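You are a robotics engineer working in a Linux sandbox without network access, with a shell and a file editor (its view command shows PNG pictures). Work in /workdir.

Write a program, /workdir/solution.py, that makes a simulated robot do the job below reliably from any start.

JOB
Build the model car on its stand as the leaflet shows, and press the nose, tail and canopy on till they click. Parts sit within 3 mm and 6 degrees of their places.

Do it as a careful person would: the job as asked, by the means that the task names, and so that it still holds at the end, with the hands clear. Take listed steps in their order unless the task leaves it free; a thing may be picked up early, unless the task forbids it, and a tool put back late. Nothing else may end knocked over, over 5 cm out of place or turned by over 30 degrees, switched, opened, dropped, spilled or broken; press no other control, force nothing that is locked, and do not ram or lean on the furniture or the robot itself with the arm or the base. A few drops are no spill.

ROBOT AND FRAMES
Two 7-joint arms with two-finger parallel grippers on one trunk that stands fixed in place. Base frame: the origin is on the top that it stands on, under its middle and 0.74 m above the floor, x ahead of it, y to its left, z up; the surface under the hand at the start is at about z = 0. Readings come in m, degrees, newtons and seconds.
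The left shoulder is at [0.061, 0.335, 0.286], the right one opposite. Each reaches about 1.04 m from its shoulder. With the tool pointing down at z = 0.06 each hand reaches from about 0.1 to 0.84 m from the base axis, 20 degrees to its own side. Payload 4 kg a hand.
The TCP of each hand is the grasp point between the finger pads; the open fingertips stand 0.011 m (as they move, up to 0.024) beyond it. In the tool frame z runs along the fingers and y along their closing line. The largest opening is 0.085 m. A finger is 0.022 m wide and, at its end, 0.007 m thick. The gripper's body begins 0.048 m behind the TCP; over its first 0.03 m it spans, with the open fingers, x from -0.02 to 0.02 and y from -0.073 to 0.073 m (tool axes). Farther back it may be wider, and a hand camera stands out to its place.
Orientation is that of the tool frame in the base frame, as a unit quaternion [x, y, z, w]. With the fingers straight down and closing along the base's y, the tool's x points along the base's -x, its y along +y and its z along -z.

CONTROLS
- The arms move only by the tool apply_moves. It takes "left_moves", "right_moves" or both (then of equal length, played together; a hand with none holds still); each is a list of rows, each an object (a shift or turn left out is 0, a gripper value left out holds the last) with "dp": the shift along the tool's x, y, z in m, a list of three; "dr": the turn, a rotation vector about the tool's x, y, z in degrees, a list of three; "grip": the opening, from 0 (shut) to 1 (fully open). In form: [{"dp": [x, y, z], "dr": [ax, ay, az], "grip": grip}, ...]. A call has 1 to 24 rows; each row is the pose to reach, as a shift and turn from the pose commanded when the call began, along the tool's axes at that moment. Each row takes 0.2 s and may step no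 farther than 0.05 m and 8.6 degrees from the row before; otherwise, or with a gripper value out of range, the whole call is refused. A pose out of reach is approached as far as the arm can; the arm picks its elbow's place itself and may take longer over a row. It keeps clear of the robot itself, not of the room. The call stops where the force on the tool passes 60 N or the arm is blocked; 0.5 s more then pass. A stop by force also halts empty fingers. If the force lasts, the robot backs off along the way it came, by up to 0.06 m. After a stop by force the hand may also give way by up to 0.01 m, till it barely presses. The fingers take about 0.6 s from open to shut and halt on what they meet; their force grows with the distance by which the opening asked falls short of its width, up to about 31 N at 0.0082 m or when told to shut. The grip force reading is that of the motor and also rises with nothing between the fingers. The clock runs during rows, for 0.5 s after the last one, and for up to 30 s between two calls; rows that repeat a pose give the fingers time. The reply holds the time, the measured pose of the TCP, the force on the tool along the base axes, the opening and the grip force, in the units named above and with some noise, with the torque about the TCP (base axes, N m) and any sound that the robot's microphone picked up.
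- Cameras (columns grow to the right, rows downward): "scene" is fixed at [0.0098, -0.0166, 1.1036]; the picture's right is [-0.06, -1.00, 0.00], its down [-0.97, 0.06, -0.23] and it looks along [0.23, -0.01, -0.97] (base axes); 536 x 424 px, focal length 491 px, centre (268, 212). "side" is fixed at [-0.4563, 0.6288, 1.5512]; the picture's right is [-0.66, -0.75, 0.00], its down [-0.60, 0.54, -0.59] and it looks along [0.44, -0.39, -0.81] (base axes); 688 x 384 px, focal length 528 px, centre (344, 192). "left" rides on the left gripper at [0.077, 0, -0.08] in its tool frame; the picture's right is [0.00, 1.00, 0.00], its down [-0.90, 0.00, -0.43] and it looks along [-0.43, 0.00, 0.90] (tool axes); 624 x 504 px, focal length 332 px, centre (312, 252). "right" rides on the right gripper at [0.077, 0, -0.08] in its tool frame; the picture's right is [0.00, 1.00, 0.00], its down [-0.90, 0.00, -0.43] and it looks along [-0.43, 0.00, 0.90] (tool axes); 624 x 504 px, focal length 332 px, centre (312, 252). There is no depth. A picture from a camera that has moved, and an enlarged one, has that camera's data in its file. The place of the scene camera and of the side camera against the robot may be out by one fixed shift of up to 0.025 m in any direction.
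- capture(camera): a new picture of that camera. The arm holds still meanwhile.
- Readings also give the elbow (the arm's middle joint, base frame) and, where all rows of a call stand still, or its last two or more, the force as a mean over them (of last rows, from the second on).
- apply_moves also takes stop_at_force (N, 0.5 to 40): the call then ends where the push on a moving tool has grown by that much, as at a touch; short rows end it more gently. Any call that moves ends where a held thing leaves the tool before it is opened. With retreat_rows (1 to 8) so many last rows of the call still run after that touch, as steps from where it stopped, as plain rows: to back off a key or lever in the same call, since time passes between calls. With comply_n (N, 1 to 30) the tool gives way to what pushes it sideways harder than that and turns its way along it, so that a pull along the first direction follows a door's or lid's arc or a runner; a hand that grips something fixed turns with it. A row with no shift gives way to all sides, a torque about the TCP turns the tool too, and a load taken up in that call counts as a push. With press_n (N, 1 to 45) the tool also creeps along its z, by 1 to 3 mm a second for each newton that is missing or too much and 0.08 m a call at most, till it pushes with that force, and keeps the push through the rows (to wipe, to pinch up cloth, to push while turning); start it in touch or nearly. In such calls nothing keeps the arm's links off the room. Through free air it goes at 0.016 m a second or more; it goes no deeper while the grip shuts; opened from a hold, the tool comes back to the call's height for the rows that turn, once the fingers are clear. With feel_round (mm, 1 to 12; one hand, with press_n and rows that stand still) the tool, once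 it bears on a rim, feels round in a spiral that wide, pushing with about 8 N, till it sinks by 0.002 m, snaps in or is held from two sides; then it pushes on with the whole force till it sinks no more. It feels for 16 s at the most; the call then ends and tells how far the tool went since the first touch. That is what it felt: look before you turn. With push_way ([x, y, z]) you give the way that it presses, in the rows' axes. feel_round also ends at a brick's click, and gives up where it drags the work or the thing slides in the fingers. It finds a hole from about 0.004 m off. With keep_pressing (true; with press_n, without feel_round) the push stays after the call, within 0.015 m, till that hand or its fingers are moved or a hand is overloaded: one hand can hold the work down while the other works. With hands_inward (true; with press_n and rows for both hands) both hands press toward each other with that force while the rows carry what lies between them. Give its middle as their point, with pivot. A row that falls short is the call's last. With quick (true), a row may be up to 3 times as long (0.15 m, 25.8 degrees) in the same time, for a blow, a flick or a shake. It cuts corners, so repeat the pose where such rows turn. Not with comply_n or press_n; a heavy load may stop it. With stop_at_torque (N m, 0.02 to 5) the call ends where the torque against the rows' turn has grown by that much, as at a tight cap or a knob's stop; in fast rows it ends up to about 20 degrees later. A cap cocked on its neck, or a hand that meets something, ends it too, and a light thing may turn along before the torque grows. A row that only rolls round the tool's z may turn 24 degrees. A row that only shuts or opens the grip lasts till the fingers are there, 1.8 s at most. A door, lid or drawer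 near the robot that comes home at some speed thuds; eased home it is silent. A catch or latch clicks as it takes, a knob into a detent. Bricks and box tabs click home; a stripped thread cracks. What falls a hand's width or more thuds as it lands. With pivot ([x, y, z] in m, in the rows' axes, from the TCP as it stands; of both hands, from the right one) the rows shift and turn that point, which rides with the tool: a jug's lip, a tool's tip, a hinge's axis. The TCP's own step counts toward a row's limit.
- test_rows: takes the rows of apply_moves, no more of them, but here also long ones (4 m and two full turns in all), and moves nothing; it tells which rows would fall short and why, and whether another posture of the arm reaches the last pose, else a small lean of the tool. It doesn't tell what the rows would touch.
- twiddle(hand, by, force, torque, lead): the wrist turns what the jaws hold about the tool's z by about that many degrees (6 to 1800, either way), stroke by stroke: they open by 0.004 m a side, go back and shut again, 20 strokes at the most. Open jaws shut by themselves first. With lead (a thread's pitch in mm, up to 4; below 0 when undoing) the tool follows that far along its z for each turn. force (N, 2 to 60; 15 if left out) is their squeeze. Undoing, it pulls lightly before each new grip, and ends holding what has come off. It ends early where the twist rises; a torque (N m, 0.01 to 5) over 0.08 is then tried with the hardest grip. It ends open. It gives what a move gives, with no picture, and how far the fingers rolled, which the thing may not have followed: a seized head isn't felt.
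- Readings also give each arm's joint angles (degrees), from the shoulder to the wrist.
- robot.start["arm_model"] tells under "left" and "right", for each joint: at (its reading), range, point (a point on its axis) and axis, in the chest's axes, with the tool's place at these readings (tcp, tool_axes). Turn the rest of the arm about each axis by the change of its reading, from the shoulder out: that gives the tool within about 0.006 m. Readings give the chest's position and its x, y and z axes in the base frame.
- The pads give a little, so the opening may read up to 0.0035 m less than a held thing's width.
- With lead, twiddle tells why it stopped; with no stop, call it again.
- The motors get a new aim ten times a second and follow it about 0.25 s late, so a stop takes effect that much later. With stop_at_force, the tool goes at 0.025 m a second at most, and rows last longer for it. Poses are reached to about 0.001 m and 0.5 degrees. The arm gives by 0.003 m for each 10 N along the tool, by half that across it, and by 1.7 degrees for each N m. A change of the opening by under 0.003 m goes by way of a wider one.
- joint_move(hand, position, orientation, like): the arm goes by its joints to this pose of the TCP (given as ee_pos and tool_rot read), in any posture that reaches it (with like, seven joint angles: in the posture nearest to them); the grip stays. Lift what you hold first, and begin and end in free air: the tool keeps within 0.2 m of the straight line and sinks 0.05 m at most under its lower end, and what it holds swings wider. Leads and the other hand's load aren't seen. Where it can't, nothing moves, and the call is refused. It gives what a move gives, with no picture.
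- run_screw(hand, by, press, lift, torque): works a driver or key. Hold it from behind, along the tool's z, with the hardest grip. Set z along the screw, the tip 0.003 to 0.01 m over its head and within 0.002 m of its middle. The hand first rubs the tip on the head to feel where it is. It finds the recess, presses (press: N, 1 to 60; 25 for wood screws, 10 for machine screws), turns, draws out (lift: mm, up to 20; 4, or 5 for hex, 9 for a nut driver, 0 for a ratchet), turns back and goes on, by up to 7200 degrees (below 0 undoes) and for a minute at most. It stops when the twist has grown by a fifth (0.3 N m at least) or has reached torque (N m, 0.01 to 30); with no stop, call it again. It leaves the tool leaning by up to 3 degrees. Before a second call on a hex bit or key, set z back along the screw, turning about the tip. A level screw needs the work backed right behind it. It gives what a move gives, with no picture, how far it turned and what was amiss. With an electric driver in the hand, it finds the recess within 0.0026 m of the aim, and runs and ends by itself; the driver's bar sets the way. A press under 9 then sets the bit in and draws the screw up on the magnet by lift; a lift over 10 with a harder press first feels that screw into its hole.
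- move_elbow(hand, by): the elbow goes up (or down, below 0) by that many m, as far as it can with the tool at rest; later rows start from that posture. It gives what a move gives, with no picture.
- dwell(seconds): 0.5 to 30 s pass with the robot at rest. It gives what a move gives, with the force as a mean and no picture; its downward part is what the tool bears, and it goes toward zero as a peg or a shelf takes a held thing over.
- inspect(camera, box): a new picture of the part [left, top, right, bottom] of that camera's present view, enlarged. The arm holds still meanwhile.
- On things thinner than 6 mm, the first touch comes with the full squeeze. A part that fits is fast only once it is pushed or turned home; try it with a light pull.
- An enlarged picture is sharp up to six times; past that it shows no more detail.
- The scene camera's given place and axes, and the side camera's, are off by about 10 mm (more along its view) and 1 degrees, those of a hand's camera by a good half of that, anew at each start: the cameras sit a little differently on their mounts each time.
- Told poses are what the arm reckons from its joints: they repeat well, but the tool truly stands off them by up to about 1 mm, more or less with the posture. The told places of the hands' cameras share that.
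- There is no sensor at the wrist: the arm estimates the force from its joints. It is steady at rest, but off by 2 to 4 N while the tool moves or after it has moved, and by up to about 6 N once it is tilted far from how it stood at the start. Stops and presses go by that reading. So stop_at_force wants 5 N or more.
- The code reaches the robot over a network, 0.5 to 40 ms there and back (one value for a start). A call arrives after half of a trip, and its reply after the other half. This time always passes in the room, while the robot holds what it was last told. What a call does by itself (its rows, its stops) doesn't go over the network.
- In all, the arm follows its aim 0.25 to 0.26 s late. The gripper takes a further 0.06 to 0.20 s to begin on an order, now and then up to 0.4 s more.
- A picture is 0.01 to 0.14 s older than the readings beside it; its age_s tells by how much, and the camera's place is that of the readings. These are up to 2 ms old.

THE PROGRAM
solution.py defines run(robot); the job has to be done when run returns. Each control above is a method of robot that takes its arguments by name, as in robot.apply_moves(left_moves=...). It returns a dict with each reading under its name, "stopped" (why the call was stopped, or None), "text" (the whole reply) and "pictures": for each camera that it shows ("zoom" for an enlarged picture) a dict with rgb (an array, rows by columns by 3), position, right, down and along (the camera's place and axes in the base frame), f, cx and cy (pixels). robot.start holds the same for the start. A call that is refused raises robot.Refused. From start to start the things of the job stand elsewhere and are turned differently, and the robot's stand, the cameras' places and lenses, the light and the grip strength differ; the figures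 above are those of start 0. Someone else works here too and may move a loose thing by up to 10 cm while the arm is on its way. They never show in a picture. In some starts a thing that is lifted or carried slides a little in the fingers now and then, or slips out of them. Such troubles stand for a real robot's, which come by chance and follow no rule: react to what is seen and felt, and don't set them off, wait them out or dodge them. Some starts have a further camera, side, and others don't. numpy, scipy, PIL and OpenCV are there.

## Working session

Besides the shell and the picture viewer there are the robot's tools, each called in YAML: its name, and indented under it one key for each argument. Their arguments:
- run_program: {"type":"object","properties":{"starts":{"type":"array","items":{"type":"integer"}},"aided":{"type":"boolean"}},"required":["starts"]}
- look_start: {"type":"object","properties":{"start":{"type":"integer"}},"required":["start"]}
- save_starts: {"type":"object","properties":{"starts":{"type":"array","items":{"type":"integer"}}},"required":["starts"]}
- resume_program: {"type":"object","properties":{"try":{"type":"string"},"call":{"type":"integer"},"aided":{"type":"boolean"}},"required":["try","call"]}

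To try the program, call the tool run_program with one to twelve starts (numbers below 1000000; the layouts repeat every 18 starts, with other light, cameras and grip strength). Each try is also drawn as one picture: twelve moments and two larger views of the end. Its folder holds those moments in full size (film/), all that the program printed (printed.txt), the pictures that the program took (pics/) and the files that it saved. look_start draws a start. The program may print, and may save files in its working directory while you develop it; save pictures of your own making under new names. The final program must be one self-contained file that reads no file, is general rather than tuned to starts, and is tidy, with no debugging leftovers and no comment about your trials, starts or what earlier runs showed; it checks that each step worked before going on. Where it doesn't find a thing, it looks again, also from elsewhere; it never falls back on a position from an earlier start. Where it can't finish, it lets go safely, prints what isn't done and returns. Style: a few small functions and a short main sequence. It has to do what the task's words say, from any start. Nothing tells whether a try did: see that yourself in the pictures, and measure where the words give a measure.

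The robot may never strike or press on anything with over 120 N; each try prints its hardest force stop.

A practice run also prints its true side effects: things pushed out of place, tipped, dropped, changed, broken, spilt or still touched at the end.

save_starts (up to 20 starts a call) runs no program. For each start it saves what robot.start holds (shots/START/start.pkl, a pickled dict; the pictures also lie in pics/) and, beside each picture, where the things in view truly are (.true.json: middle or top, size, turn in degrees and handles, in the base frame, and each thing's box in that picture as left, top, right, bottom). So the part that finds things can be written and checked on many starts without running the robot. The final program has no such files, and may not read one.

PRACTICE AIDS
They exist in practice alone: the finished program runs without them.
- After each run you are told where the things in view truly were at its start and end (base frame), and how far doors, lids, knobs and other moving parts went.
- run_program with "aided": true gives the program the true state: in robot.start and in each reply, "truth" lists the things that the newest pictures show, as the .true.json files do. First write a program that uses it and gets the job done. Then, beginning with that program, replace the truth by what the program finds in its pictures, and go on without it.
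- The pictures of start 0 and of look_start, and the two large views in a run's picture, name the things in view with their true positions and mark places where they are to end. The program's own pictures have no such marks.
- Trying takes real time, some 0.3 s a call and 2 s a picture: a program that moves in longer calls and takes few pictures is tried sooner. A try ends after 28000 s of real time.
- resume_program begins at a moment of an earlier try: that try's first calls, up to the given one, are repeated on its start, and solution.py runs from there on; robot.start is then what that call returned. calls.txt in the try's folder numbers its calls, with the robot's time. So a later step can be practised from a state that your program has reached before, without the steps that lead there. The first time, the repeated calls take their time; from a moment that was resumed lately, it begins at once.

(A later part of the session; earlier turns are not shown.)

View /workdir/runs/048_start144/film.png

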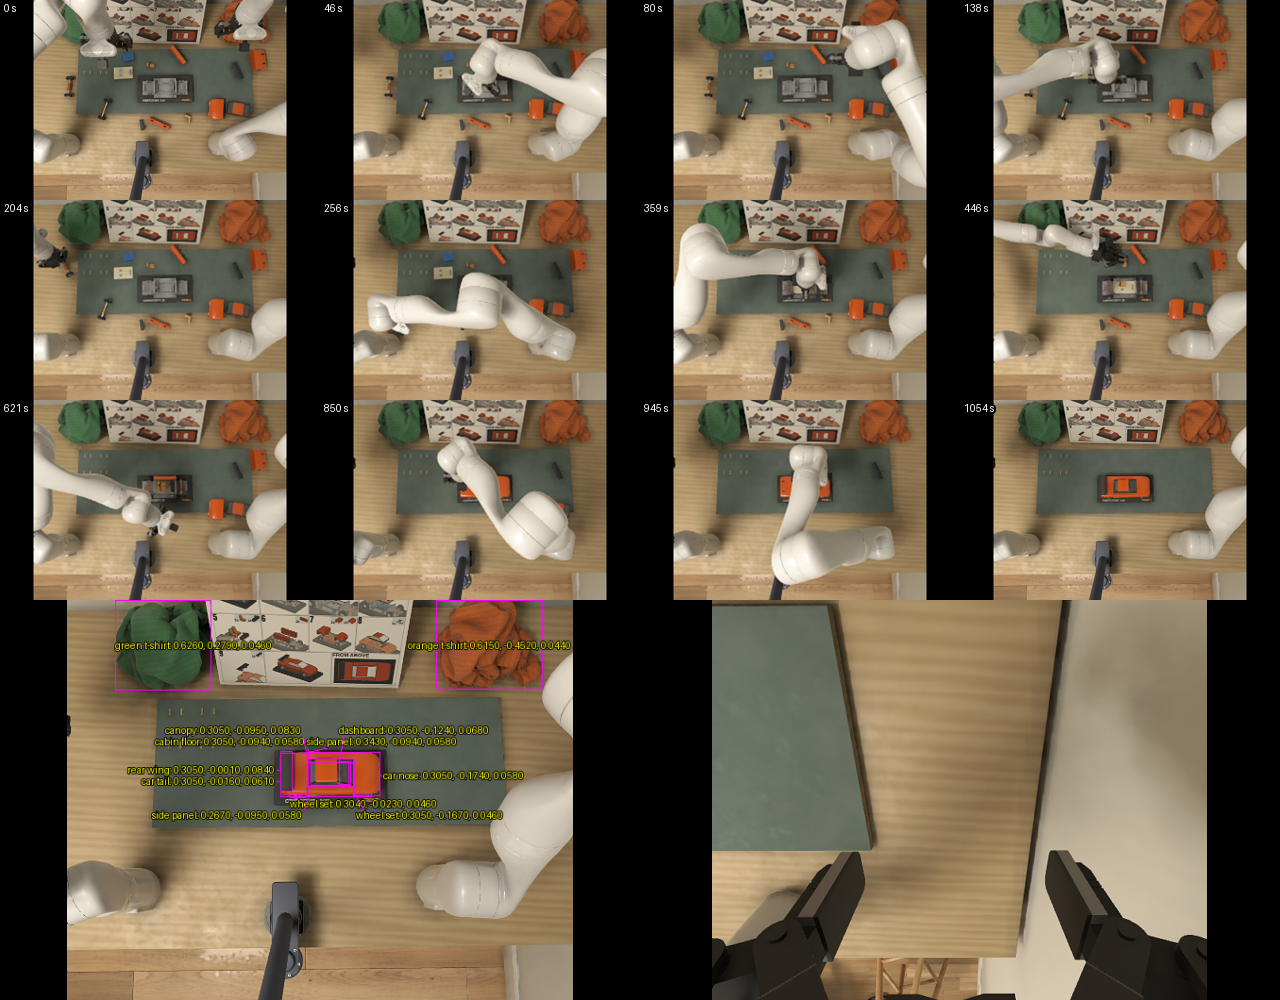

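```bash
cd /workdir && sed -n 1,450p solution.py
```

```text
"""Builds the model car on its stand, in the order of the leaflet.

Each part has a small solid model whose edges are fitted to the hand cameras' pictures: to find
it, to see how it sits in the fingers, and to check it on the car. Poses are 4 x 4 matrices in m.
The car's frame lies on the table under the stand's middle, x to the car's front and z up.
"""
from bisect import bisect_left
from contextlib import suppress
from dataclasses import dataclass, replace
from functools import cache, cached_property
from itertools import cycle, islice, product

import cv2
import numpy as np
from numpy.linalg import inv, norm
from scipy.optimize import least_squares
from scipy.spatial import ConvexHull, KDTree
from scipy.spatial.transform import Rotation

MM = 0.001
X, Y, Z = np.eye(3)
SIDES = (1, -1)


class Setback(Exception):
    """A step did not work; it may be tried again after a new look. The weight tells how much to shun the same way."""
    weight = 1


class OutOfReach(Setback):
    """The arm could not make a move, though nothing stopped it."""
    weight = 3


class Slip(Setback):
    """A part has fallen out of the fingers."""


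# ---------------------------------------------------------------- geometry

def pose(position=(0, 0, 0), rotation=np.eye(3)):
    matrix = np.eye(4)
    matrix[:3, :3], matrix[:3, 3] = rotation, position
    return matrix


def turn(axis, degrees, about=(0, 0, 0)):
    rotation = cv2.Rodrigues(np.radians(degrees) * np.asarray(axis, float))[0]
    return pose(about - rotation @ about, rotation)


def twist(vector, about=(0, 0, 0)):
    """The motion given as a shift and a rotation vector."""
    return pose(vector[:3]) @ turn(vector[3:], np.degrees(1), about)


def frame(position, z, x):
    """The pose with this z axis whose x axis is nearest to the given one."""
    z = unit(z)
    y = unit(np.cross(z, x))
    return pose(position, np.column_stack([np.cross(y, z), y, z]))


def unit(vectors):
    return vectors / (norm(vectors, axis=-1, keepdims=True) + 1e-12)


def apply(matrix, points):
    return points @ matrix[:3, :3].T + matrix[:3, 3]


def rotation_vector(matrix):
    return Rotation.from_matrix(matrix[..., :3, :3]).as_rotvec(degrees=True)


def angle_between(first, second):
    return norm(rotation_vector(inv(first) @ second), axis=-1)


def between(start, end, share):
    step = inv(start) @ end
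    return start @ pose(step[:3, 3] * share) @ turn(rotation_vector(step), share)


class Shape:
    """A union of convex pieces, each given by its corners in mm."""

    def __init__(self, pieces, crease=24):
        self.hulls = [ConvexHull(np.asarray(piece) * MM) for piece in pieces]
        self.corners = np.vstack([hull.points[hull.vertices] for hull in self.hulls])
        self.centre, self.half = (self.corners.min(0) + self.corners.max(0)) / 2, np.ptp(self.corners, axis=0) / 2
        self.radius = norm(self.corners - self.centre, axis=1).max()
        planes = [np.unique(hull.equations.round(6), axis=0) for hull in self.hulls]
        self.planes = np.vstack(planes).astype(np.float32)
        self.firsts = np.cumsum([0] + [len(p) for p in planes[:-1]])
        self.crease = np.cos(np.radians(crease))

    def heights(self, points):
        return points.astype(np.float32) @ self.planes[:, :3].T + self.planes[:, 3]

    def distance(self, points):
        """Roughly how far the points lie outside (below 0: inside)."""
        return np.maximum.reduceat(self.heights(points), self.firsts, 1).min(1)

    def hides(self, points, eye, grow=-0.03 * MM):
        """Which points' lines of sight to the eye pass through the shape."""
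        near, far = self.heights(points) - np.float32(grow), self.heights(eye) - np.float32(grow)
        crossing, entering = near / (near - far + np.float32(1e-12)), near > far
        enter = np.maximum.reduceat(np.where(entering, crossing, 0), self.firsts, 1)
        leave = np.minimum.reduceat(np.where(entering, 1, crossing), self.firsts, 1)
        return (enter < leave).any(1)

    @cached_property
    def ridges(self):
        """Points along all edges, less the seams between pieces; their directions, and their faces' normals."""
        found = []
        for hull in self.hulls:
            for (face, k), other in np.ndenumerate(hull.neighbors):
                (start, end), (a, b) = hull.points[np.delete(hull.simplices[face], k)], hull.equations[[face, other], :3]
                if other > face and a @ b < 0.99995:
                    points = np.linspace(start, end, 2 * int(norm(end - start) / MM) + 3)[1::2]
                    found += [(point, unit(end - start), a, b) for point in points]
        points, _, a, b = ridges = np.swapaxes(found, 0, 1)
        above, *beside = (self.distance(points + way * 0.1 * MM) < 0 for way in (a + b, 3 * a - b, 3 * b - a))
        return ridges[:, above | ~np.any(beside, axis=0)]

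    def outline(self, eye, count):
        """Up to that many points, and their directions, along the contours and creases that the eye sees."""
        points, ways, a, b = self.ridges
        first, second = ((eye - points) * self.ridges[2:]).sum(2) > 0
        shown = np.flatnonzero((first != second) | first & ((a * b).sum(1) < self.crease))
        shown = shown[np.linspace(0, len(shown) - 1, min(count, len(shown))).astype(int)]
        shown = shown[~self.hides(points[shown], eye)]
        return points[shown], ways[shown]

    @cached_property
    def cloud(self):
        """Points all over the surface, a few mm apart."""
        points = [self.corners]
        for triangle in np.vstack([hull.points[hull.simplices] for hull in self.hulls]):
            steps = int(np.ptp(triangle, axis=0).max() / (1.5 * MM)) + 1
            a, b = np.triu_indices(steps + 1)
            points.append(np.column_stack([a, b - a, steps - b]) @ triangle / steps)
        points = np.vstack(points)
        return points[np.unique(np.rint(points / (2.5 * MM)), axis=0, return_index=True)[1]]

    @cached_property
    def rests(self):
        """The directions in the shape that can point up while it lies still."""
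        faces = ConvexHull(self.corners).equations
        weight = np.average([hull.points.mean(0) for hull in self.hulls], 0, [hull.volume for hull in self.hulls])
        found = []
        for up in -faces[np.argsort(-faces[:, :3] @ weight - faces[:, 3]), :3]:
            leaned = unit(up + 0.2 * np.array(list(product((0, 1, -1), repeat=3))))
            heights = ((weight - self.corners) @ leaned.T).max(0)
            if heights[0] < heights.min() + 0.03 * MM and all(up @ other < 0.97 for other in found):
                found.append(up)
        return found


@dataclass(eq=False)
class Body:
    """A shape at a pose, and how clearly it was seen there."""
    shape: Shape
    pose: np.ndarray
    score: float = 1

    @property
    def centre(self):
        return apply(self.pose, self.shape.centre)

    @property
    def corners(self):
        return apply(self.pose, self.shape.corners)

    @property
    def cloud(self):
        return apply(self.pose, self.shape.cloud)

    def moved(self, motion):
        return replace(self, pose=motion @ self.pose)

    def reversed(self, axis):
        """The part turned half round on one of its own axes, with its core staying in place."""
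        return replace(self, pose=self.pose @ turn(axis, 180, self.shape.core.centre))

    def clearance(self, points, most=0.01):
        """How far the nearest of the points lies outside, up to that much."""
        local = self.pose[:3, :3].T @ points.T - (self.pose[:3, 3] @ self.pose[:3, :3])[:, None]
        near = (abs(local - self.shape.centre[:, None]) < self.shape.half[:, None] + most).all(0)
        return self.shape.distance(local[:, near].T).min(initial=most)

    def hides(self, points, eye, grow):
        rays = unit(points - eye)
        hidden = norm(np.cross(rays, self.centre - eye), axis=1) < self.shape.radius + grow
        if hidden.any():
            back = inv(self.pose)
            hidden[hidden] = self.shape.hides(apply(back, points[hidden]), apply(back, eye), grow)
        return hidden


# ---------------------------------------------------------------- the kit and the hand, in mm

def box(xs, ys, zs):
    """A box's corners; a single number stands for that much to either side."""
    return np.array(list(product(*[(-s, s) if np.isscalar(s) else s for s in (xs, ys, zs)])), float)


def block(x, y, half_x, half_y, bottom, top, bevel=1.6):
    """A box with bevelled upper edges."""
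    return np.vstack([box(half_x, half_y, (bottom, top - bevel)),
                      box(half_x - bevel, half_y - bevel, (top,))]) + (x, y, 0)


def socket(x, y, half_x, half_y):
    """The mouth of a hole in a part's underside, as a thin plate."""
    return box(half_x, half_y, (-0.1, 1)) + (x, y, 0)


def both_sides(points):
    return np.vstack([points, np.multiply(points, (1, -1, 1))])


def lathe(profile, facets=24):
    """A round piece about the y axis, from pairs of y and radius."""
    angles = np.arange(facets) * 2 * np.pi / facets
    return np.array([(r * np.cos(a), y, r * np.sin(a)) for y, r in profile for a in angles])


def compass(count):
    """So many level directions, all round."""
    return lathe([(0, 1)], count)[:, [0, 2, 1]]


def rod(start, end, radius):
    ring = Rotation.align_vectors([np.subtract(end, start)], [Y])[0].apply(lathe([(0, radius)], 8))
    return np.vstack([ring + start, ring + end])


def flank(x, side, top):
    """One side of the bodywork's cross-section."""
    return [(x, side - 2, 0), (x, side, 6), (x, side, top - 5.8), (x, side - 0.9, top - 3),
            (x, side - 3.4, top - 0.7), (x, side - 7, top)]


def shell(sections):
    """The nose or tail from its cross-sections, and its wheel arch."""
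    xs, sides, _ = zip(*sections)
    rim = [(22 + 19.5 * np.cos(a), 6.5 + 19.5 * np.sin(a), 0.15) for a in np.linspace(0, np.pi, 13)]
    arch = [(x, np.interp(x, xs, sides) + out, z) for x, z, out in rim + [(2.5, 0, -1.85), (41.5, 0, -1.85)]]
    return [both_sides([point for section in sections for point in flank(*section)]), both_sides(arch)]


def chassis_pieces():
    pieces = [box(100, 31, (34, 40)), block(36.1, 0, 3, 8, 50, 56.7), block(-36.1, 0, 3, 4, 50, 56.7)]
    prong = [(9, 40), (9, 54), (5.85, 54), (3.35, 51.4), (3.35, 40)]
    for s in SIDES:
        half = [box(50, (31, 44), (34, 40)), box((43.75, 49.3), 29, (40, 67.4)), block(94.1, 0, 4, 13, 40, 53),
                box((31.1, 41), 20, (40, 50)), box((26.1, 27.6), 21.5, (40, 44)), box(26.1, (20, 21.5), (40, 44))]
        for t in SIDES:
            half.append(block(30, 37.5 * t, 6, 2.5, 40, 50))
            half += [np.array([(72 + u * x, t * y, z) for x, z in prong for y in (23, 31)]) for u in SIDES]
        pieces += [piece * (s, s, 1) for piece in half]
    return pieces


@dataclass(eq=False)
class Grasp:
    """The tool's pose in a part's frame, the width between the fingers, and a cost for how weakly it holds."""
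    tool: np.ndarray
    width: float
    cost: float = 0


class Part(Shape):
    """A kind of loose part, upright and facing along x. All its pieces have the colour, or only the first so many.

    A hold is (point between the pads, closing line, width, how far the fingertips may pass that point),
    with an added cost if it is only a last resort. The twins are the turns after which the part looks the same.
    """

    def __init__(self, name, colour, pieces, holds, crease=24, reversible=False, coloured=None):
        super().__init__(pieces, crease)
        self.core, self.coloured = Shape(pieces[:1]), Shape(pieces[:coloured])
        self.name, self.colour, self.holds, self.reversible = name, colour, holds, reversible
        self.twins = [np.eye(4)] + [turn(Z, 180)] * reversible

    def touched(self, tool, width, side):
        """The points of the surface that the pad on this side meets as it shuts to that width."""
        x, y, z = apply(inv(tool), self.cloud).T
        depth = fingertip(width) - z
        return self.cloud[(abs(x) < 11 * MM) & (depth > 0.9 * MM) & (depth < 37 * MM) & (side * y > width / 2 - 0.8 * MM)]

    @cached_property
    def grasps(self):
        """The holds, come at from all round their closing lines; wide contact near the part's middle costs least."""
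        grasps = []
        for hold, tilt, short in product(self.holds, range(-180, 180, 15), (0, 1.5, 3, 5, 7, 9)):
            point, closing, width, reach = np.multiply(hold[0], MM), unit(np.array(hold[1])), hold[2] * MM, hold[3]
            along = apply(turn(closing, tilt), frame((0, 0, 0), closing, 0.001 * X - Z)[:3, 0])
            tool = frame(point + along * ((reach - short) * MM - fingertip(width)), along, np.cross(closing, along))
            touched = min((self.touched(tool, width, side) for side in SIDES), key=len)
            if len(touched) >= 5 and hand_at(tool, width + 3 * MM).clearance(self.cloud) > 0.5 * MM:
                lever = norm(np.cross(touched.mean(0) - self.centre, closing))
                cost = 1.5 * (hold is not self.holds[0]) + sum(hold[4:]) + 0.4 * short + (20 + 2 * lever / MM) / len(touched)
                grasps += [Grasp(tool @ turn(Z, roll), width, cost) for roll in (0, 180)]
        return grasps

    @cached_property
    def skewed_grasps(self):
        """The firmer grasps, leaned or rolled as far as the part still fits between the open fingers."""
        grasps = [Grasp(grasp.tool @ turn(axis, side * angle, (fingertip(grasp.width) - 3 * MM) * Z),
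                        grasp.width, grasp.cost + angle / 8)
                  for grasp in self.grasps if grasp.cost < 7
                  for axis, angle in ((X, 8), (X, 16), (X, 24), (Z, 10)) for side in SIDES]
        return [grasp for grasp in grasps if hand_at(grasp.tool, grasp.width + SPREAD).clearance(self.cloud) > MM
                and min(len(self.touched(grasp.tool, grasp.width - 6 * MM, side)) for side in SIDES) >= 5]


BOARD = Shape([box(400, (-110, 190), (0, 12))])
CHOCKS = Shape([box(3, 9, (12, 17)) + (x, y, 0) for x in (-368, -341, -293, -266) for y in (80, 160)])
STAND = Shape([box(125, 62, (12, 28))])
CHASSIS = Shape(chassis_pieces())
WHEELS = Part('wheel set', 'amber',
              [lathe([(-16, 5), (-15, 6), (15, 6), (16, 5)], 16), lathe([(-34, 3), (34, 3)], 16)]
              + [lathe([(34 * s, 16), (35.5 * s, 17.5), (44 * s, 17.5), (45.5 * s, 16)], 32) for s in SIDES],
              [((0, 0, 0), turn(Y, roll)[:3, 0], 12, 5) for roll in (0, 30, -30)]
              + [((0, 39.75 * s, 13), Y, 11.5, 3, 10) for s in SIDES], crease=50, reversible=True, coloured=1)
WHEELS.rests, WHEELS.twins = [Z], [twin @ turn(Y, roll) for twin in WHEELS.twins for roll in (0, 30, -30)]
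BATTERY = Part('battery block', 'blue',
               [np.vstack([block(0, 0, 24, 18, 0.6, 10, 0.5), box(23.4, 17.4, (0,))])]
               + [box(0.45, 16.3, (9, 10.2)) + (x, 0, 0) for x in (-12, 0, 12)],
               [((x, 0, 5), Y, 36, 2) for x in (0, 17, -17)] + [((0, 0, 5), X, 48, 2)], reversible=True)
FLOOR = Part('cabin floor', 'beige',
             [np.vstack([box(43, 27, (1.3, 8)), box(41.7, 25.7, (0,))]), block(32, 0, 3, 12, 8, 15.3)]
             + [block(-12, 11.5 * s, 6, 4, 8, 14.3) for s in SIDES]
             + [socket(36, 0, 3.25, 8.25), socket(-36, 0, 3.25, 4.25)],
             [((x, 0, 5), Y, 54, 3.5) for x in (0, 30, -30)] + [((-12, 0, 11), Y, 31, 2)])
SEAT = Part('seat', 'amber',
            [block(0, 0, 14, 9, 0, 9.5, 1.5), socket(-1, 0, 6.35, 4.35),
             both_sides([(-13.9, 9, 8.5), (-5.8, 9, 8.5), (-18, 9, 24), (-11.5, 9, 24), (-19, 5, 30), (-14, 5, 30)])],
            [((-13, 0, 19), (0.95, 0, 0.3), 7, 6), ((-5, 0, 10), Y, 18, 7), ((8, 0, 5), Y, 18, 2.5),
             ((9, 0, 4.75), Z, 9.5, 3, 10)])
SEAT.rests = [up for up in SEAT.rests if not 0.1 < abs(up[1]) < 0.9]
DASHBOARD = Part('dashboard', 'dark',
                 [block(0, 0, 7, 24, 0, 15, 2), socket(0, 0, 3.25, 12.25), box((-10.5, -7), (6, 17.2), (12.3, 13.7)),
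                  lathe([(-0.7, 6.6), (0, 7), (0.7, 6.6)], 12)[:, [1, 0, 2]] + (-10.8, 11.6, 13)],
                 [((-2, 0, 8), Y, 48, 5), ((0, -10, 8), X, 14, 5), ((0, -19, 6), X, 14, 3)])
PANEL = Part('side panel', 'orange',
             [[point for x in (-49.5, 49.5) for point in flank(x, 8, 35) + [(x, -8, 0), (x, -8, 35)]],
              box(6, (7, 8.3), (23.4, 25.6))] + [socket(30 * s, -0.5, 6.25, 2.75) for s in SIDES],
             [((x, 0, z), Y, 16, 5) for x, z in ((0, 27), (12, 27), (-12, 27), (12, 6), (-12, 6), (30, 8), (-30, 8))]
             + [((x, -1, 17.5), Z, 35, 5) for x in (0, 16, -16, 30, -30)], crease=50)
PANEL.rests = [Z, -Z, Y, -Y]
NOSE = Part('nose', 'orange', shell([(0, 46, 35), (22, 46, 33.7), (40, 45, 29.6), (52, 41.5, 24), (58, 35, 17.2)]),
            [((29, 0, 26.1), (58, 0, -17.8), 60.7, 7)] + [((29, y, 10), X, 58, 3) for y in (0, 22, -22)]
            + [((12, y, 17.5), Z, 35, 6) for y in (28, -28)], crease=50)
TAIL = Part('tail', 'orange',
            [piece * (-1, 1, 1) for piece in shell([(0, 46, 35), (40, 46, 35), (54, 43, 34), (58, 38, 31)])]
            + [block(-43, 22 * s, 5, 2, 34.8, 41.4, 1.2) for s in SIDES],
            [((-29, y, z), X, 58, 5) for y, z in ((0, 27), (24, 10), (-24, 10))]
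            + [((-20, y, 17.5), Z, 35, 10) for y in (37, -37)], crease=50)
CANOPY = Part('canopy', 'orange',
              [block(-9, 0, 23, 24.5, 27.4, 30, 2.5), np.vstack([box(49.4, 29.4, (1.4, 9.5)), box(47.9, 27.9, (0,))])]
              + [rod((x, 28.4 * s, 9.4), (top, 23.5 * s, 27.5), 1.2)
                 for x, top in ((48.5, 13), (-48.5, -31)) for s in SIDES],
              [((x, 0, 7), Y, 58.8, 2.5) for x in (-3, 34, -34)] + [((-9, 22 * s, 15), Z, 30, 10) for s in SIDES],
              crease=50, coloured=1)
WING = Part('rear wing', 'dark',
            [np.vstack([box(12, 42, (13.5, 16.5)), box(9, 42, (18,))])]
            + [box(8.5, (17.2 * s, 26.8 * s), (0, 13.5)) for s in SIDES]
            + [socket(0, 22 * s, 5.25, 2.25) for s in SIDES],
            [((0, 0, 15), X, 24, 6), ((0, 0, 4), Y, 53.6, 5)] + [((0, 22 * s, 5), X, 17, 5) for s in SIDES]
            + [((0, 25 * s, 9), Z, 18, 4) for s in SIDES], crease=50, reversible=True)


@dataclass(eq=False)
class Step:
    """A part's place in the car's frame, the height over it from which it is guided, and a point to press it at."""
    part: Part
    position: tuple
    guided: float
    top: tuple
    yaw: float = 0
    clicks: bool = False

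    @property
    def place(self):
        return pose(np.multiply(self.position, MM)) @ turn(Z, self.yaw)


LEAFLET = [Step(WHEELS, (72, 0, 46.5), 9, (-3, 0, 6)), Step(WHEELS, (-72, 0, 46.5), 9, (3, 0, 6)),
           Step(BATTERY, (0, 0, 40), 3.5, (0, 0, 10)),
           Step(FLOOR, (0, 0, 50), 4.5, (10, 0, 8)),
           Step(SEAT, (-11, 11.5, 58), 4.5, (10, 0, 9.5)), Step(SEAT, (-11, -11.5, 58), 4.5, (10, 0, 9.5)),
           Step(DASHBOARD, (32, 0, 58), 5, (0, -6, 15)),
           Step(PANEL, (0, 38, 40), 8, (0, 0, 35)), Step(PANEL, (0, -38, 40), 8, (0, 0, 35), yaw=180),
           Step(NOSE, (50, 0, 40), 10, (33, 0, 33), clicks=True), Step(TAIL, (-50, 0, 40), 10, (-35, 0, 35), clicks=True),
           Step(CANOPY, (0, 0, 67.4), 6, (-3, 0, 30), clicks=True),
           Step(WING, (-93, 0, 75), 4.5, (0, 0, 18))]
TRUNK_AND_POSTS = Shape([box((-150, 65), 50, (0, 125))] + [rod((61, 335 * s, 0), (61, 335 * s, 200), 47) for s in SIDES])
WRIST_AND_CAMERA = Shape([box((-53, 45), 45, (-310, -84)), box((40, 98), 16, (-125, -80)), box((40, 80), 45, (-162, -140))])


@cache
def assembly(count):
    """The stand and the chassis with so many of the leaflet's parts on them."""
    mounted = [apply(step.place, hull.points) / MM for step in LEAFLET[:count] for hull in step.part.hulls]
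    return Shape([STAND.corners / MM, *chassis_pieces(), *mounted], crease=40)


def fingertip(opening):
    """How far the fingertips stand beyond the TCP (m): they swing forward as they shut."""
    return np.sqrt(0.0568 ** 2 - (opening / 2 - 0.0054) ** 2) - 0.032


@cache
def hand_shape(opening):
    """The gripper in the tool's frame, at an opening in whole mm."""
    tip, pad = fingertip(opening * MM) / MM, opening / 2
    finger = [box(11, (pad, pad + 7.5), (tip - 38, tip)), box(8, (pad + 7, pad + 13), (tip - 42, tip - 6.5)),
              np.vstack([box(15, (pad, pad + 28), (tip - 38,)), box(20, (pad, 62 + pad / 4), (tip - 80, tip - 104)),
                         box(20, (pad, pad + 32), (tip - 48,))])]
    return Shape([piece * (1, s, 1) for piece in finger for s in SIDES] + [box(20, 42, (-100, -48))])


def hand_at(tool, opening):
    return Body(hand_shape(round(opening / MM)), tool)


# ---------------------------------------------------------------- fitting models to pictures

# Shades as log(red / green), log(green / blue) and log(brightness), each less that of the board.
PALETTE = {'ground': [(0, 0, 0), (0, 0, -0.6), (0.21, 0.12, 0.63), (0.25, 0.2, 0.35), (0.25, 0.2, -0.3)],
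           'blue': [(-0.1, -0.35, 0.5)],
           'orange': [(0.5, 0.1, 0.7), (0.7, 0.3, 0.5), (0.87, 0.6, 0.5)],
           'amber': [(0.38, 0.33, 0.5), (0.45, 0.5, -0.2), (0.6, 0.6, 0.2)],
           'beige': [(0.14, 0.06, 0.63)],
           'dark': [(0.105, -0.05, -0.3), (0.12, -0.02, -0.9)]}
ON_THE_FLAT = (0.01, 0.01, 1e-6, 1e-5, 1e-5, 0.3)
SEATED = (0.01, 0.01, 2e-4, 0.003, 0.003, 0.1)
UPRIGHT = (0.01, 0.01, 1e-4, 1e-4, 1e-4, 0.1)
UNMOVED = (2e-4, 2e-4, 2e-4, 0.005, 0.005, 0.005)
FREE = (0.01, 0.01, 0.01, 0.3, 0.3, 0.3)
FINE = (2, 1.3, 0.8, 0.5, 0.4)


class View:
    """A picture with its camera's pose, corrected by the arm's and the mount's errors, and the hand that blocks it."""
```

```bash
cd /workdir && for d in runs/048_start*; do echo "== $d"; grep -ciE 'block' $d/calls.txt; grep -iE 'thud|click' $d/calls.txt | wc -l; done; head -20 runs/048_start144/calls.txt; ls runs/048_start144
```

```text
== runs/048_start138
0
0
== runs/048_start139
0
0
== runs/048_start140
0
0
== runs/048_start141
0
0
== runs/048_start142
0
0
== runs/048_start143
0
0
== runs/048_start144
0
0
== runs/048_start146
0
0
== runs/048_start149
0
0
== runs/048_start150
0
0
== runs/048_start154
0
0
== runs/048_start155
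0
0
1 5.4 s apply_moves
2 8.9 s apply_moves
3 10.2 s apply_moves
4 20.9 s joint_move
5 22.2 s apply_moves
6 22.2 s capture
7 25.0 s apply_moves
8 25.0 s inspect
9 25.5 s capture
10 27.7 s apply_moves
11 27.7 s inspect
12 30.5 s apply_moves
13 30.5 s inspect
14 34.4 s apply_moves
15 34.4 s inspect
16 40.3 s apply_moves
17 41.4 s apply_moves
18 41.4 s inspect
19 45.8 s apply_moves
20 45.8 s inspect
calls.txt
film
film.png
pics
printed.txt
solution.py
```

```bash
cd /workdir && sed -n 450,880p solution.py
```

```text
    def __init__(self, picture, offset=(0, 0, 0), mount=np.eye(4), blockers=(), board_colour=None):
        axes = np.column_stack([picture[name] for name in ('right', 'down', 'along')])
        self.told = pose(picture['position'], Rotation.from_matrix(axes).as_matrix())
        self.pose = pose(offset) @ self.told @ mount
        self.rgb, self.f, self.blockers = np.asarray(picture['rgb']), picture['f'], list(blockers)
        self.middle = np.array([picture['cx'], picture['cy']]) - 0.5
        self.size = np.array(self.rgb.shape[1::-1])
        self.board_colour, self.levels, self.fields = board_colour, {}, {}

    @property
    def eye(self):
        return self.pose[:3, 3]

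    def project(self, points):
        local = (points - self.eye) @ self.pose[:3, :3]
        return local[..., :2] / np.maximum(local[..., 2:], 0.01) * self.f + self.middle

    def on_level(self, pixels, height):
        """Where the pixels' rays meet a level plane."""
        rays = (pixels - self.middle) / self.f @ self.pose[:3, :2].T + self.pose[:3, 2]
        return self.eye + rays * (height - self.eye[2]) / np.minimum(rays[..., 2:], -0.01)

    def scale(self, point):
        """Pixels per metre at that point."""
        return self.f / max((point - self.eye) @ self.pose[:3, 2], 0.03)

    def mask(self, bodies):
        canvas = np.zeros(self.rgb.shape[:2], np.uint8)
        for body in bodies:
            for hull in body.shape.hulls:
                points = apply(body.pose, hull.points)
                if ((points - self.eye) @ self.pose[:3, 2]).max() > 0.04:
                    cv2.fillConvexPoly(canvas, cv2.convexHull(np.rint(self.project(points)).astype(np.int32)), 1)
        return canvas > 0

    @cached_property
    def colours(self):
        """For each colour of the palette, the pixels that are nearest to it. What is burnt out counts as beige."""
        smooth, board = cv2.GaussianBlur(np.float32(self.rgb), (0, 0), 1.2), np.float32(self.board_colour)
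        (red, green, blue), full = cv2.split(np.log((smooth + 8) / (board + 8))), np.log((255 + 8) / (board + 8))
        light = np.max([red, green, blue], axis=0)

        def distance(a, b, c):
            return ((red - np.minimum(green + a, full[0])) ** 2 + (green - np.minimum(blue + b, full[1])) ** 2
                    + 0.02 * (light - c) ** 2)

        nearest = np.argmin([np.min([distance(*shade) for shade in shades], axis=0) for shades in PALETTE.values()], axis=0)
        nearest[(smooth > (251, 251, 230)).all(2)] = list(PALETTE).index('beige')
        return {colour: nearest == index for index, colour in enumerate(PALETTE)}

    def gradients(self, blur):
        """The colour gradients to the right and downward, in units of the picture's grain."""
        level = max(0, round(2 * np.log2(blur)))
        if level not in self.levels:
            vivid = cv2.transform(np.sqrt(np.float32(self.rgb) + 10), 3 * np.eye(3) - 2 / 3)
            smooth = cv2.GaussianBlur(vivid, (0, 0), 2 ** (level / 2))
            slopes = [cv2.Sobel(smooth, -1, *order) * 2 ** (level / 2) / 8 for order in ((1, 0), (0, 1))]
            grain = max(np.median(norm(slopes[0][::7, ::7], axis=2)), 0.02)
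            self.levels[level] = [slope / np.float32(grain) for slope in slopes]
        return self.levels[level]

    def edges(self, body, others, count):
        """The body's edge points that the others don't hide: in space, in the picture, and their normals in the picture."""
        points, ways = body.shape.outline(apply(inv(body.pose), self.eye), count)
        points, ways = apply(body.pose, points), ways @ body.pose[:3, :3].T
        pixels = self.project(points)
        keep = ((pixels > 3) & (pixels < self.size - 4)).all(1)
        for blocker in [*self.blockers, *others]:
            keep[keep] = ~blocker.hides(points[keep], self.eye, 1.2 * MM if blocker in self.blockers else -0.1 * MM)
        normals = unit(self.project(points + ways * MM) - pixels)[:, ::-1] * (1, -1)
        return points[keep], pixels[keep], normals[keep]

    def nearest_edges(self, pixels, normals, reach):
        """Along each normal, the offset (pixels) and the strength of the likeliest edge within reach."""
        step = max(reach / 8, 0.6)
        offsets = np.arange(-9, 10) * step
        slope = 0
        for aside in (-2.5, 0, 2.5):
            at = (pixels + aside * normals[:, ::-1] * (1, -1))[:, None] + offsets[:, None] * normals[:, None]
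            for image, share in zip(self.gradients(reach / 7), normals.T):
                slope = slope + cv2.remap(image, at.astype(np.float32), None, cv2.INTER_LINEAR) * share[:, None, None]
        slope = norm(slope, axis=2) / 3
        before, here, after = slope[:, :-2], slope[:, 1:-1], slope[:, 2:]
        places = offsets[1:-1] + step * np.clip((before - after) / np.minimum(before - 2 * here + after, -1e-6), -1, 1) / 2
        strengths = np.where((here > before) & (here >= after), here, 0)
        best = np.arange(len(pixels)), (np.sqrt(strengths) * np.exp(-1.4 * (places / reach) ** 2)).argmax(1)
        return places[best], strengths[best]

    def edge_field(self, blur):
        """At each pixel, the edge's direction at twice its angle; of length near 1 where the edge is clear."""
        if round(blur) not in self.fields:
            right, down = self.gradients(blur)
            field = np.dstack([(right ** 2 - down ** 2).sum(2), 2 * (right * down).sum(2)])
            self.fields[round(blur)] = field / (norm(field, axis=2, keepdims=True) + 25)
        return self.fields[round(blur)]


def slide(view, body, reach, others=(), count=200, colour=None):
    """Shifts a body sideways, by up to reach, to where its edges (and colour) match best; gives a score and the body."""
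    _, pixels, normals = view.edges(body, others, count)
    if len(pixels) < 10:
        return 0, body
    scale = view.scale(body.centre)
    step = max(1.3 * MM * scale, 1)
    steps = round(reach * scale / step)
    shifts = np.float32(np.mgrid[-steps:steps + 1, -steps:steps + 1].T.reshape(-1, 2) * step)

    def sample(image, places):
        return cv2.remap(image, *(np.add.outer(shifts[:, k], np.float32(places[:, k])) for k in (0, 1)), cv2.INTER_NEAREST)

    field, (u, v) = sample(view.edge_field(0.8 * step), pixels), np.float32(normals).T
    scores = np.maximum(field[..., 0] * (u * u - v * v) + field[..., 1] * (2 * u * v), 0).mean(1)
    if colour:
        cloud = body.shape.coloured.cloud
        scores *= 0.3 + sample(view.colours[colour].view(np.uint8), view.project(apply(body.pose, cloud[::len(cloud) // 40]))).mean(1)
    moved_to = view.on_level(view.project(body.centre) + shifts[scores.argmax()], body.centre[2])
    return scores.max(), body.moved(pose(moved_to - body.centre))


def fit(view, body, reaches, others, slack, count):
    """The body, moved so that its edges lie on the picture's.

    The edges are sought within each of the reaches (mm) in turn; slack gives the shifts (m) and
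    turns (rad) by which its pose may be expected to be wrong.
    """
    scale, total, stiffness = view.scale(body.centre), np.zeros(6), np.power(slack, -2.0)
    for reach in np.maximum(np.multiply(reaches, MM * scale), 2):
        points, pixels, normals = view.edges(body, others, count)
        if len(points) < 10:
            break
        offsets, strengths = view.nearest_edges(pixels, normals, reach)
        inward = -((pixels - view.middle) * normals).sum(1, keepdims=True) / view.f
        pull = np.hstack([normals, inward]) @ view.pose[:3, :3].T * view.f / ((points - view.eye) @ view.pose[:3, 2:3])
        jacobian = np.hstack([pull, np.cross(points - body.centre, pull)])
        trust, step = np.clip((strengths - 1.5) / 3, 0, 1) / reach ** 2, np.zeros(6)
        for tolerance in (0.6, 0.4, 0.25):
            weighted = jacobian.T * trust / (1 + ((offsets - jacobian @ step) / (tolerance * reach)) ** 2) ** 2
            step = np.linalg.solve(weighted @ jacobian + np.diag(stiffness), weighted @ offsets - stiffness * total)
        total += step
        body = body.moved(twist(step, body.centre))
    return body


def support(view, body, others, count, within=0.2 * MM):
    """The share of a body's visible edges that the picture shows right there."""
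    _, pixels, normals = view.edges(body, others, count)
    if len(pixels) < 30:
        return 0
    tolerance = max(within * view.scale(body.centre), 0.8)
    offsets, strengths = view.nearest_edges(pixels, normals, 2.5 * tolerance)
    return np.mean((np.abs(offsets) < tolerance) * np.clip(strengths - 1.2, 0, 1))


def refine(view, body, others=(), reaches=(4, 3, 2, 1.3, 0.8, 0.5), slack=FREE, count=400):
    """Fits one body; gives its support and the body."""
    fitted = fit(view, body, reaches, others, slack, count)
    if body.shape is WHEELS:
        fitted.pose = fitted.pose @ turn(Y, rotation_vector(inv(fitted.pose) @ body.pose)[1])
    return support(view, fitted, others, count * 3 // 2), fitted


def leading(scored, count):
    return sorted(scored, key=lambda entry: -entry[0])[:count]


def best(scored):
    return (leading(scored, 1) or [(0, None)])[0]


def match(view, guesses, reach, others=(), tries=3, **options):
    """The best fit that these guesses at a body lead to, with its support."""
    slid = leading((slide(view, guess, reach, others) for guess in guesses), tries)
    score, body = best(refine(view, body, others, **options) for _, body in slid)
    return best([(score, body), refine(view, body, others, **options)])


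# ---------------------------------------------------------------- finding the stand and the parts

DOUBTFUL, LIKELY, SURE = 0.25, 0.45, 0.55


def colours_at(view, points):
    pixels = view.project(points).astype(np.float32).reshape(len(points), -1, 2)
    return cv2.remap(view.rgb, pixels, None, cv2.INTER_LINEAR, borderMode=cv2.BORDER_REPLICATE).reshape(points.shape)


def board_colour(view, car):
    """The colour of the board on both sides of the stand, whatever parts lie about on it."""
    points = np.array([(x * side, y, 12) for x in range(130, 260, 4) for y in range(-90, 120, 4) for side in SIDES])
    colours = np.log(colours_at(view, apply(car, points * MM)) + 1.0)
    return np.exp(np.median(colours - colours[:, 1:2], axis=0) + np.median(colours[:, 1])) - 1


def find_stand(view):
    """The bare chassis on its stand, maybe end for end, from their edges in a plan of the table; gives a score and the body."""
    ground = np.moveaxis(np.mgrid[0:0.62:0.003, -0.42:0.42:0.003, 0.034:1][..., 0], 0, 2) + view.eye * Y
    plan = cv2.GaussianBlur(np.sqrt(np.float32(colours_at(view, ground))), (0, 0), 0.8)
    field = ((np.gradient(plan, axis=0) + 1j * np.gradient(plan, axis=1)) ** 2).sum(2)
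    field = np.complex64(field / (abs(field) + 0.03))[..., None].view(np.float32)
    (points, ways), matches = assembly(0).outline(Z, 2000), []
    for turned in (turn(Z, yaw) for yaw in range(-180, 0, 2)):
        pattern = np.zeros((101, 101, 1), np.complex64)
        pattern[(*np.int32(apply(turned, points)[:, :2].T / 0.003 + 50.5), 0)] = (apply(turned, ways) @ (1j, -1, 0)) ** 2
        _, score, _, (column, row) = cv2.minMaxLoc(cv2.matchTemplate(field, pattern.view(np.float32), cv2.TM_CCORR))
        matches.append((score, Body(assembly(0), pose(ground[row + 50, column + 50] * (1, 1, 0)) @ turned)))
    return best(slide(view, body, 0.02, count=600) for _, body in leading(matches, 10))


def front_first(view, car):
    """Turns the car's frame toward the orange FRONT mark on the stand."""
    mark = np.array(list(product(range(75, 118), range(-60, -51), [28]))) * MM
    return max((car, car @ turn(Z, 180)),
               key=lambda turned: np.percentile(colours_at(view, apply(turned, mark)) @ (1.0, 0, -1), 90))


class Bench:
    """The board, the car with so many of the leaflet's steps done, and the loose parts, all as last seen."""

    def __init__(self, car):
        self.board, self.car, self.done, self.loose = car, car, 0, []

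    @property
    def built(self):
        return Body(assembly(self.done), self.car)

    def mounted(self, colour):
        """The pieces of the mounted parts that have this colour."""
        return [Body(step.part.coloured, self.car @ step.place) for step in LEAFLET[:self.done] if step.part.colour == colour]

    def wanted(self, colour):
        """The kinds of part of this colour that are still to be mounted."""
        return list(dict.fromkeys(step.part for step in LEAFLET[self.done:] if step.part.colour == colour))

    def missing(self, part, score=SURE):
        """Whether more of this kind are still to be mounted than have been seen that clearly."""
        found = sum(body.shape is part and body.score > score for body in self.loose)
        return found < sum(step.part is part for step in LEAFLET[self.done:])

    def forget_near(self, point):
        """Forgets the loose parts round a point, where they may have been knocked."""
        self.loose = [body for body in self.loose if norm((body.centre - point)[:2]) > 0.12]

    def in_place(self, body, step, distance=5 * MM, degrees=20, score=0):
        """Whether the body was seen that clearly, and is that near to the step's place as seen from above."""
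        wanted = Body(step.part, self.car @ step.place)
        return (body and body.shape is step.part and body.score > score and norm((body.centre - wanted.centre)[:2]) < distance
                and angle_between(body.pose, wanted.pose @ step.part.twins).min() < degrees)

    def ground(self, points):
        """The height of the table, the board or the stand under the points."""
        under = [(abs(apply(inv(place), points) - shape.centre) < shape.half)[:, :2].all(1)
                 for shape, place in ((STAND, self.car), (BOARD, self.board))]
        return np.select(under, [28 * MM, 12 * MM], 0)

    def gap(self, points):
        return (points[:, 2] - self.ground(points)).min()

    def depth_in_car(self, body):
        return -self.built.clearance(body.cloud[::3], most=0)

    def raised_by_car(self, point, radius):
        """How high over the stand the car would bear a thing that lay on it there."""
        cloud = self.built.cloud
        return cloud[norm((cloud - point)[:, :2], axis=1) < radius, 2].max(initial=28 * MM) - 28 * MM


def resting(part, up, yaw):
    return Body(part, turn(Z, yaw) @ frame((0, 0, 0), up, np.roll(up, 1) * (1, 1, 0.9)).T)


def lying_guesses(view, bench, part, up, spot, leans):
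    """The ways for a part to lie this side up, flat or over an edge, with its coloured middle seen toward the spot."""
    around = compass(24)
    uphill = bench.ground(spot + part.radius * around) @ around
    raised = bench.raised_by_car(spot, part.radius / 3)
    yaws = range(0, 180 if part.reversible and abs(up[2]) > 0.99 else 360, 6 if part.radius > 0.04 else 10)
    for yaw, lean in product(yaws, leans if norm(uphill) > MM else [0]):
        body = resting(part, up, yaw).moved(turn(unit(np.cross(uphill, Z)), lean))
        middle = apply(body.pose, part.coloured.centre)
        height = spot[2] - bench.gap(body.corners + spot - middle) + 0.8 * raised
        yield body.moved(pose(view.on_level(view.project(spot), height) - middle))


def colour_share(view, body):
    """How well the body's outline and the patch of its colour agree, from 0 to 1."""
    inside, coloured = view.mask([Body(body.shape.coloured, body.pose)]), view.colours[body.shape.colour]
    near = cv2.dilate(np.uint8(inside), None, iterations=round(5 * MM * view.scale(body.centre))) > 0
    glare = view.colours['beige'] & ~coloured
    agreeing = np.count_nonzero(inside & coloured) + 0.5 * np.count_nonzero(inside & glare)
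    return agreeing / (np.count_nonzero(inside | near & coloured) + 1)


def laid_flat(view, bench, body):
    """The body turned onto its nearest side, and moved along the line of sight till it lies on the ground or the car."""
    up = max(body.shape.rests, key=lambda rest: body.pose[2, :3] @ rest) @ body.pose[:3, :3].T
    body = body.moved(turn(unit(np.cross(up, Z)), np.degrees(np.arccos(min(up[2], 1))), body.centre))
    rising = (view.eye - body.centre) / (view.eye - body.centre)[2]
    for _ in range(2):
        body = body.moved(pose(-rising * bench.gap(body.cloud)))
    if bench.depth_in_car(body) > 2.5 * MM:
        while (depth := bench.depth_in_car(body)) > 0.5 * MM:
            body = body.moved(pose(rising * depth))
    return body


def settle(view, bench, body):
    """Fits a body that lies on the ground or on the car, flat if the picture allows; gives a score and the body."""
    if body.shape is WHEELS:
        body = replace(body, pose=body.pose @ turn(Y, np.degrees(np.arctan2(body.pose[2, 0], body.pose[2, 2]))))
    free_support, free = refine(view, body, bench.loose)
    sunk = max(bench.ground(free.cloud).min() - free.cloud[:, 2].min(), bench.depth_in_car(free) - 5 * MM)
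    afloat = bench.gap(free.cloud) - 0.07 * (bench.ground(free.centre[None])[0] > 0.02)
    doubt = 0.12 + 0.03 * max(sunk, afloat, 0) / MM
    score, body = best([refine(view, laid_flat(view, bench, free), bench.loose, slack=ON_THE_FLAT), (free_support - doubt, free)])
    return max(score + 0.02 * body.pose[2, 2], 0) * np.sqrt(colour_share(view, body)), body


def likeliest(view, scored):
    """Of scored poses of one part, that which explains the most edges, such as those of the holes in its underside."""
    def merit(score, body):
        cells = np.rint(view.edges(body, (), 5000)[1] / (1.5 * MM * view.scale(body.centre)))
        return score * len(np.unique(cells, axis=0)) ** 0.3

    score, body = max(scored, key=lambda entry: merit(*entry))
    return score, replace(body, score=score)


def identify(view, bench, parts, spot, reach, anyhow=False):
    """Which of the parts lies near the spot, on one of its sides or else anyhow; gives a score and the body."""
    likely, all_ways = [], Rotation.create_group('I').apply(unit(np.array([0.2, 0.1, 1])))
    for part, up in ((part, up) for part in parts for up in [*part.rests, *all_ways[:60 * anyhow]]):
        guesses = lying_guesses(view, bench, part, up, spot, [0] if anyhow else [0, 10, 20])
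        slid = leading((slide(view, guess, reach, count=120, colour=part.colour) for guess in guesses), 8)
        likely += leading(((score * colour_share(view, body), body) for score, body in slid), 3)
    score, body = best(settle(view, bench, body) for _, body in leading(likely, 40 if anyhow else 8))
    if DOUBTFUL < score < 0.75:
        leaned = [body.moved(turn(axis, 11, body.centre)) for axis in compass(6)]
        score, body = best([(score, body), *(settle(view, bench, slide(view, guess, 0.004)[1]) for guess in leaned)])
    alike = [Body(part, body.pose @ pose(body.shape.core.centre - part.core.centre))
             for part in parts if np.allclose(part.core.half, body.shape.core.half, atol=2 * MM)]
    return likeliest(view, [(score, body)] + [settle(view, bench, other.reversed(axis)) for other in alike for axis in (0 * X, X, Y, Z)])


def patches(view, colour, known, region=True):
    """The middles and lengths of a region's patches of a colour, apart from the known bodies and the robot; nearest first."""
    hidden = cv2.dilate(np.uint8(view.mask([*known, *view.blockers, Body(TRUNK_AND_POSTS, np.eye(4))])), None, iterations=3) > 0
    mask = cv2.blur(np.float32(view.colours[colour] & region & ~hidden), (9, 9)) > 0.4
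    _, _, boxes, middles = cv2.connectedComponentsWithStats(np.uint8(mask))
    found = []
    for (_, _, width, height, area), spot in zip(boxes[1:], view.on_level(middles[1:], 0.025)):
        scale = view.scale(spot)
        if (60 if colour == 'amber' else 300) < area / (scale * MM) ** 2 < 20000:
            found.append((spot, max(width, height) / scale))
    return sorted(found, key=lambda patch: norm(patch[0] - view.eye))


def likely_spots(view, bench, colour, lost):
    """Spots, each with a reach, at which to look for parts of a colour. On the car, a dashboard shows only against the floor."""
    if not lost:
        found = [(spot, 0.15 * size) for spot, size in patches(view, colour, [*bench.loose, bench.built])]
    else:
        found = [(spot, 0.3 * size) for spot, size in patches(view, colour, bench.loose + bench.mounted(colour))]
    if lost is DASHBOARD:
        found += [(spot, 0.1 * size) for spot, size in patches(view, colour, bench.loose, view.mask(bench.mounted('beige')))]
    return [(spot, 0.008 + reach) for spot, reach in found]


# ---------------------------------------------------------------- the arms

WRIST = 0.31
FULLY_OPEN = 0.085
BACK_OFF = pose(-0.07 * Z)


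def downward(position, heading):
    """The tool pointing straight down, with its camera on the side given in degrees about z."""
    return pose(position) @ turn(Z, heading) @ turn(X, 180)


def raised(tools, height):
    tools = np.array(tools)
    tools[..., 2, 3] = np.maximum(tools[..., 2, 3], height)
    return tools


class Linkage:
    """An arm's joints, to tell which poses it can take."""

    def __init__(self, model, chest):
        self.zero, self.limits = np.radians(model['at']), np.add(model['range'], np.outer((0, 0, 0, 0, 5, 5, 10), SIDES))
        self.pivots, self.axes = np.add(model['point'], chest), unit(np.array(model['axis']))
        self.zero_tool = frame(np.add(model['tcp'], chest), np.array(model['tool_axes'][2]), model['tool_axes'][0])

    def forward(self, angles):
        """For rows of joint angles (rad): the tool's poses, and the joints' places and axes."""
        chain, places, axes = np.tile(np.eye(4), (len(angles), 1, 1)), [], []
        for pivot, axis, change in zip(self.pivots, self.axes, (angles - self.zero).T):
            places.append(chain[:, :3, :3] @ pivot + chain[:, :3, 3])
            axes.append(chain[:, :3, :3] @ axis)
            link = np.tile(np.eye(4), (len(angles), 1, 1))
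            link[:, :3, :3] = Rotation.from_rotvec(np.outer(change, axis)).as_matrix()
            link[:, :3, 3] = pivot - link[:, :3, :3] @ pivot
            chain = chain @ link
        return chain @ self.zero_tool, np.stack(places, 1), np.stack(axes, 1)

    def postures(self, tools):
        """Elbow-up joint angles for tool poses, and the degrees left till a limit or the robot itself is met."""
        tools = np.reshape(tools, (-1, 4, 4))
        wrists = tools[:, :3, 3] - WRIST * tools[:, :3, 2]
        angles = np.tile(np.radians([0, 25, 0, 90, 0, 60, 0]), (len(tools), 1))
        angles[:, 0] = np.arctan2(*(wrists - self.pivots[0]).T[1::-1]) * self.axes[0, 2]
        for round_ in range(16):
            reached, places, axes = self.forward(angles)
            wrist = reached[:, :3, 3] - WRIST * reached[:, :3, 2]
            turns = np.radians(rotation_vector(tools @ inv(reached)))
            if round_ == 0:
                angles[:, 6] = (turns * axes[:, 6]).sum(1)
                continue
            error = np.hstack([wrists - wrist, 0.3 * turns])
            effect = np.concatenate([np.cross(axes, wrist[:, None] - places), 0.3 * axes], 2)
            effect[:, 2] = 0
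            step = (effect @ np.linalg.solve(effect.swapaxes(1, 2) @ effect + 1e-4 * np.eye(6), error[..., None]))[..., 0]
            angles += step / np.maximum(1, 2 * np.abs(step).max(1, keepdims=True))
        angles = (np.degrees(angles) + 180) % 360 - 180
        spare = np.minimum(angles - self.limits[:, 0], self.limits[:, 1] - angles).min(1)
        spans = np.linspace(wrists, (wrists + self.pivots[0]) / 2, 8)[..., :2]
        from_trunk, from_other_arm = np.maximum(spans, (0, -np.inf)), spans - self.pivots[0, :2] * (1, -1)
        room = 300 * np.minimum(norm(from_trunk, axis=-1) - 0.08, norm(from_other_arm, axis=-1) - 0.13)
        spare = np.min([spare, angles[:, 3] - 20, room[0], np.maximum(room.min(0), 3)], axis=0)
        return angles, np.where(norm(error, axis=1) < 0.002, spare, -90)
```

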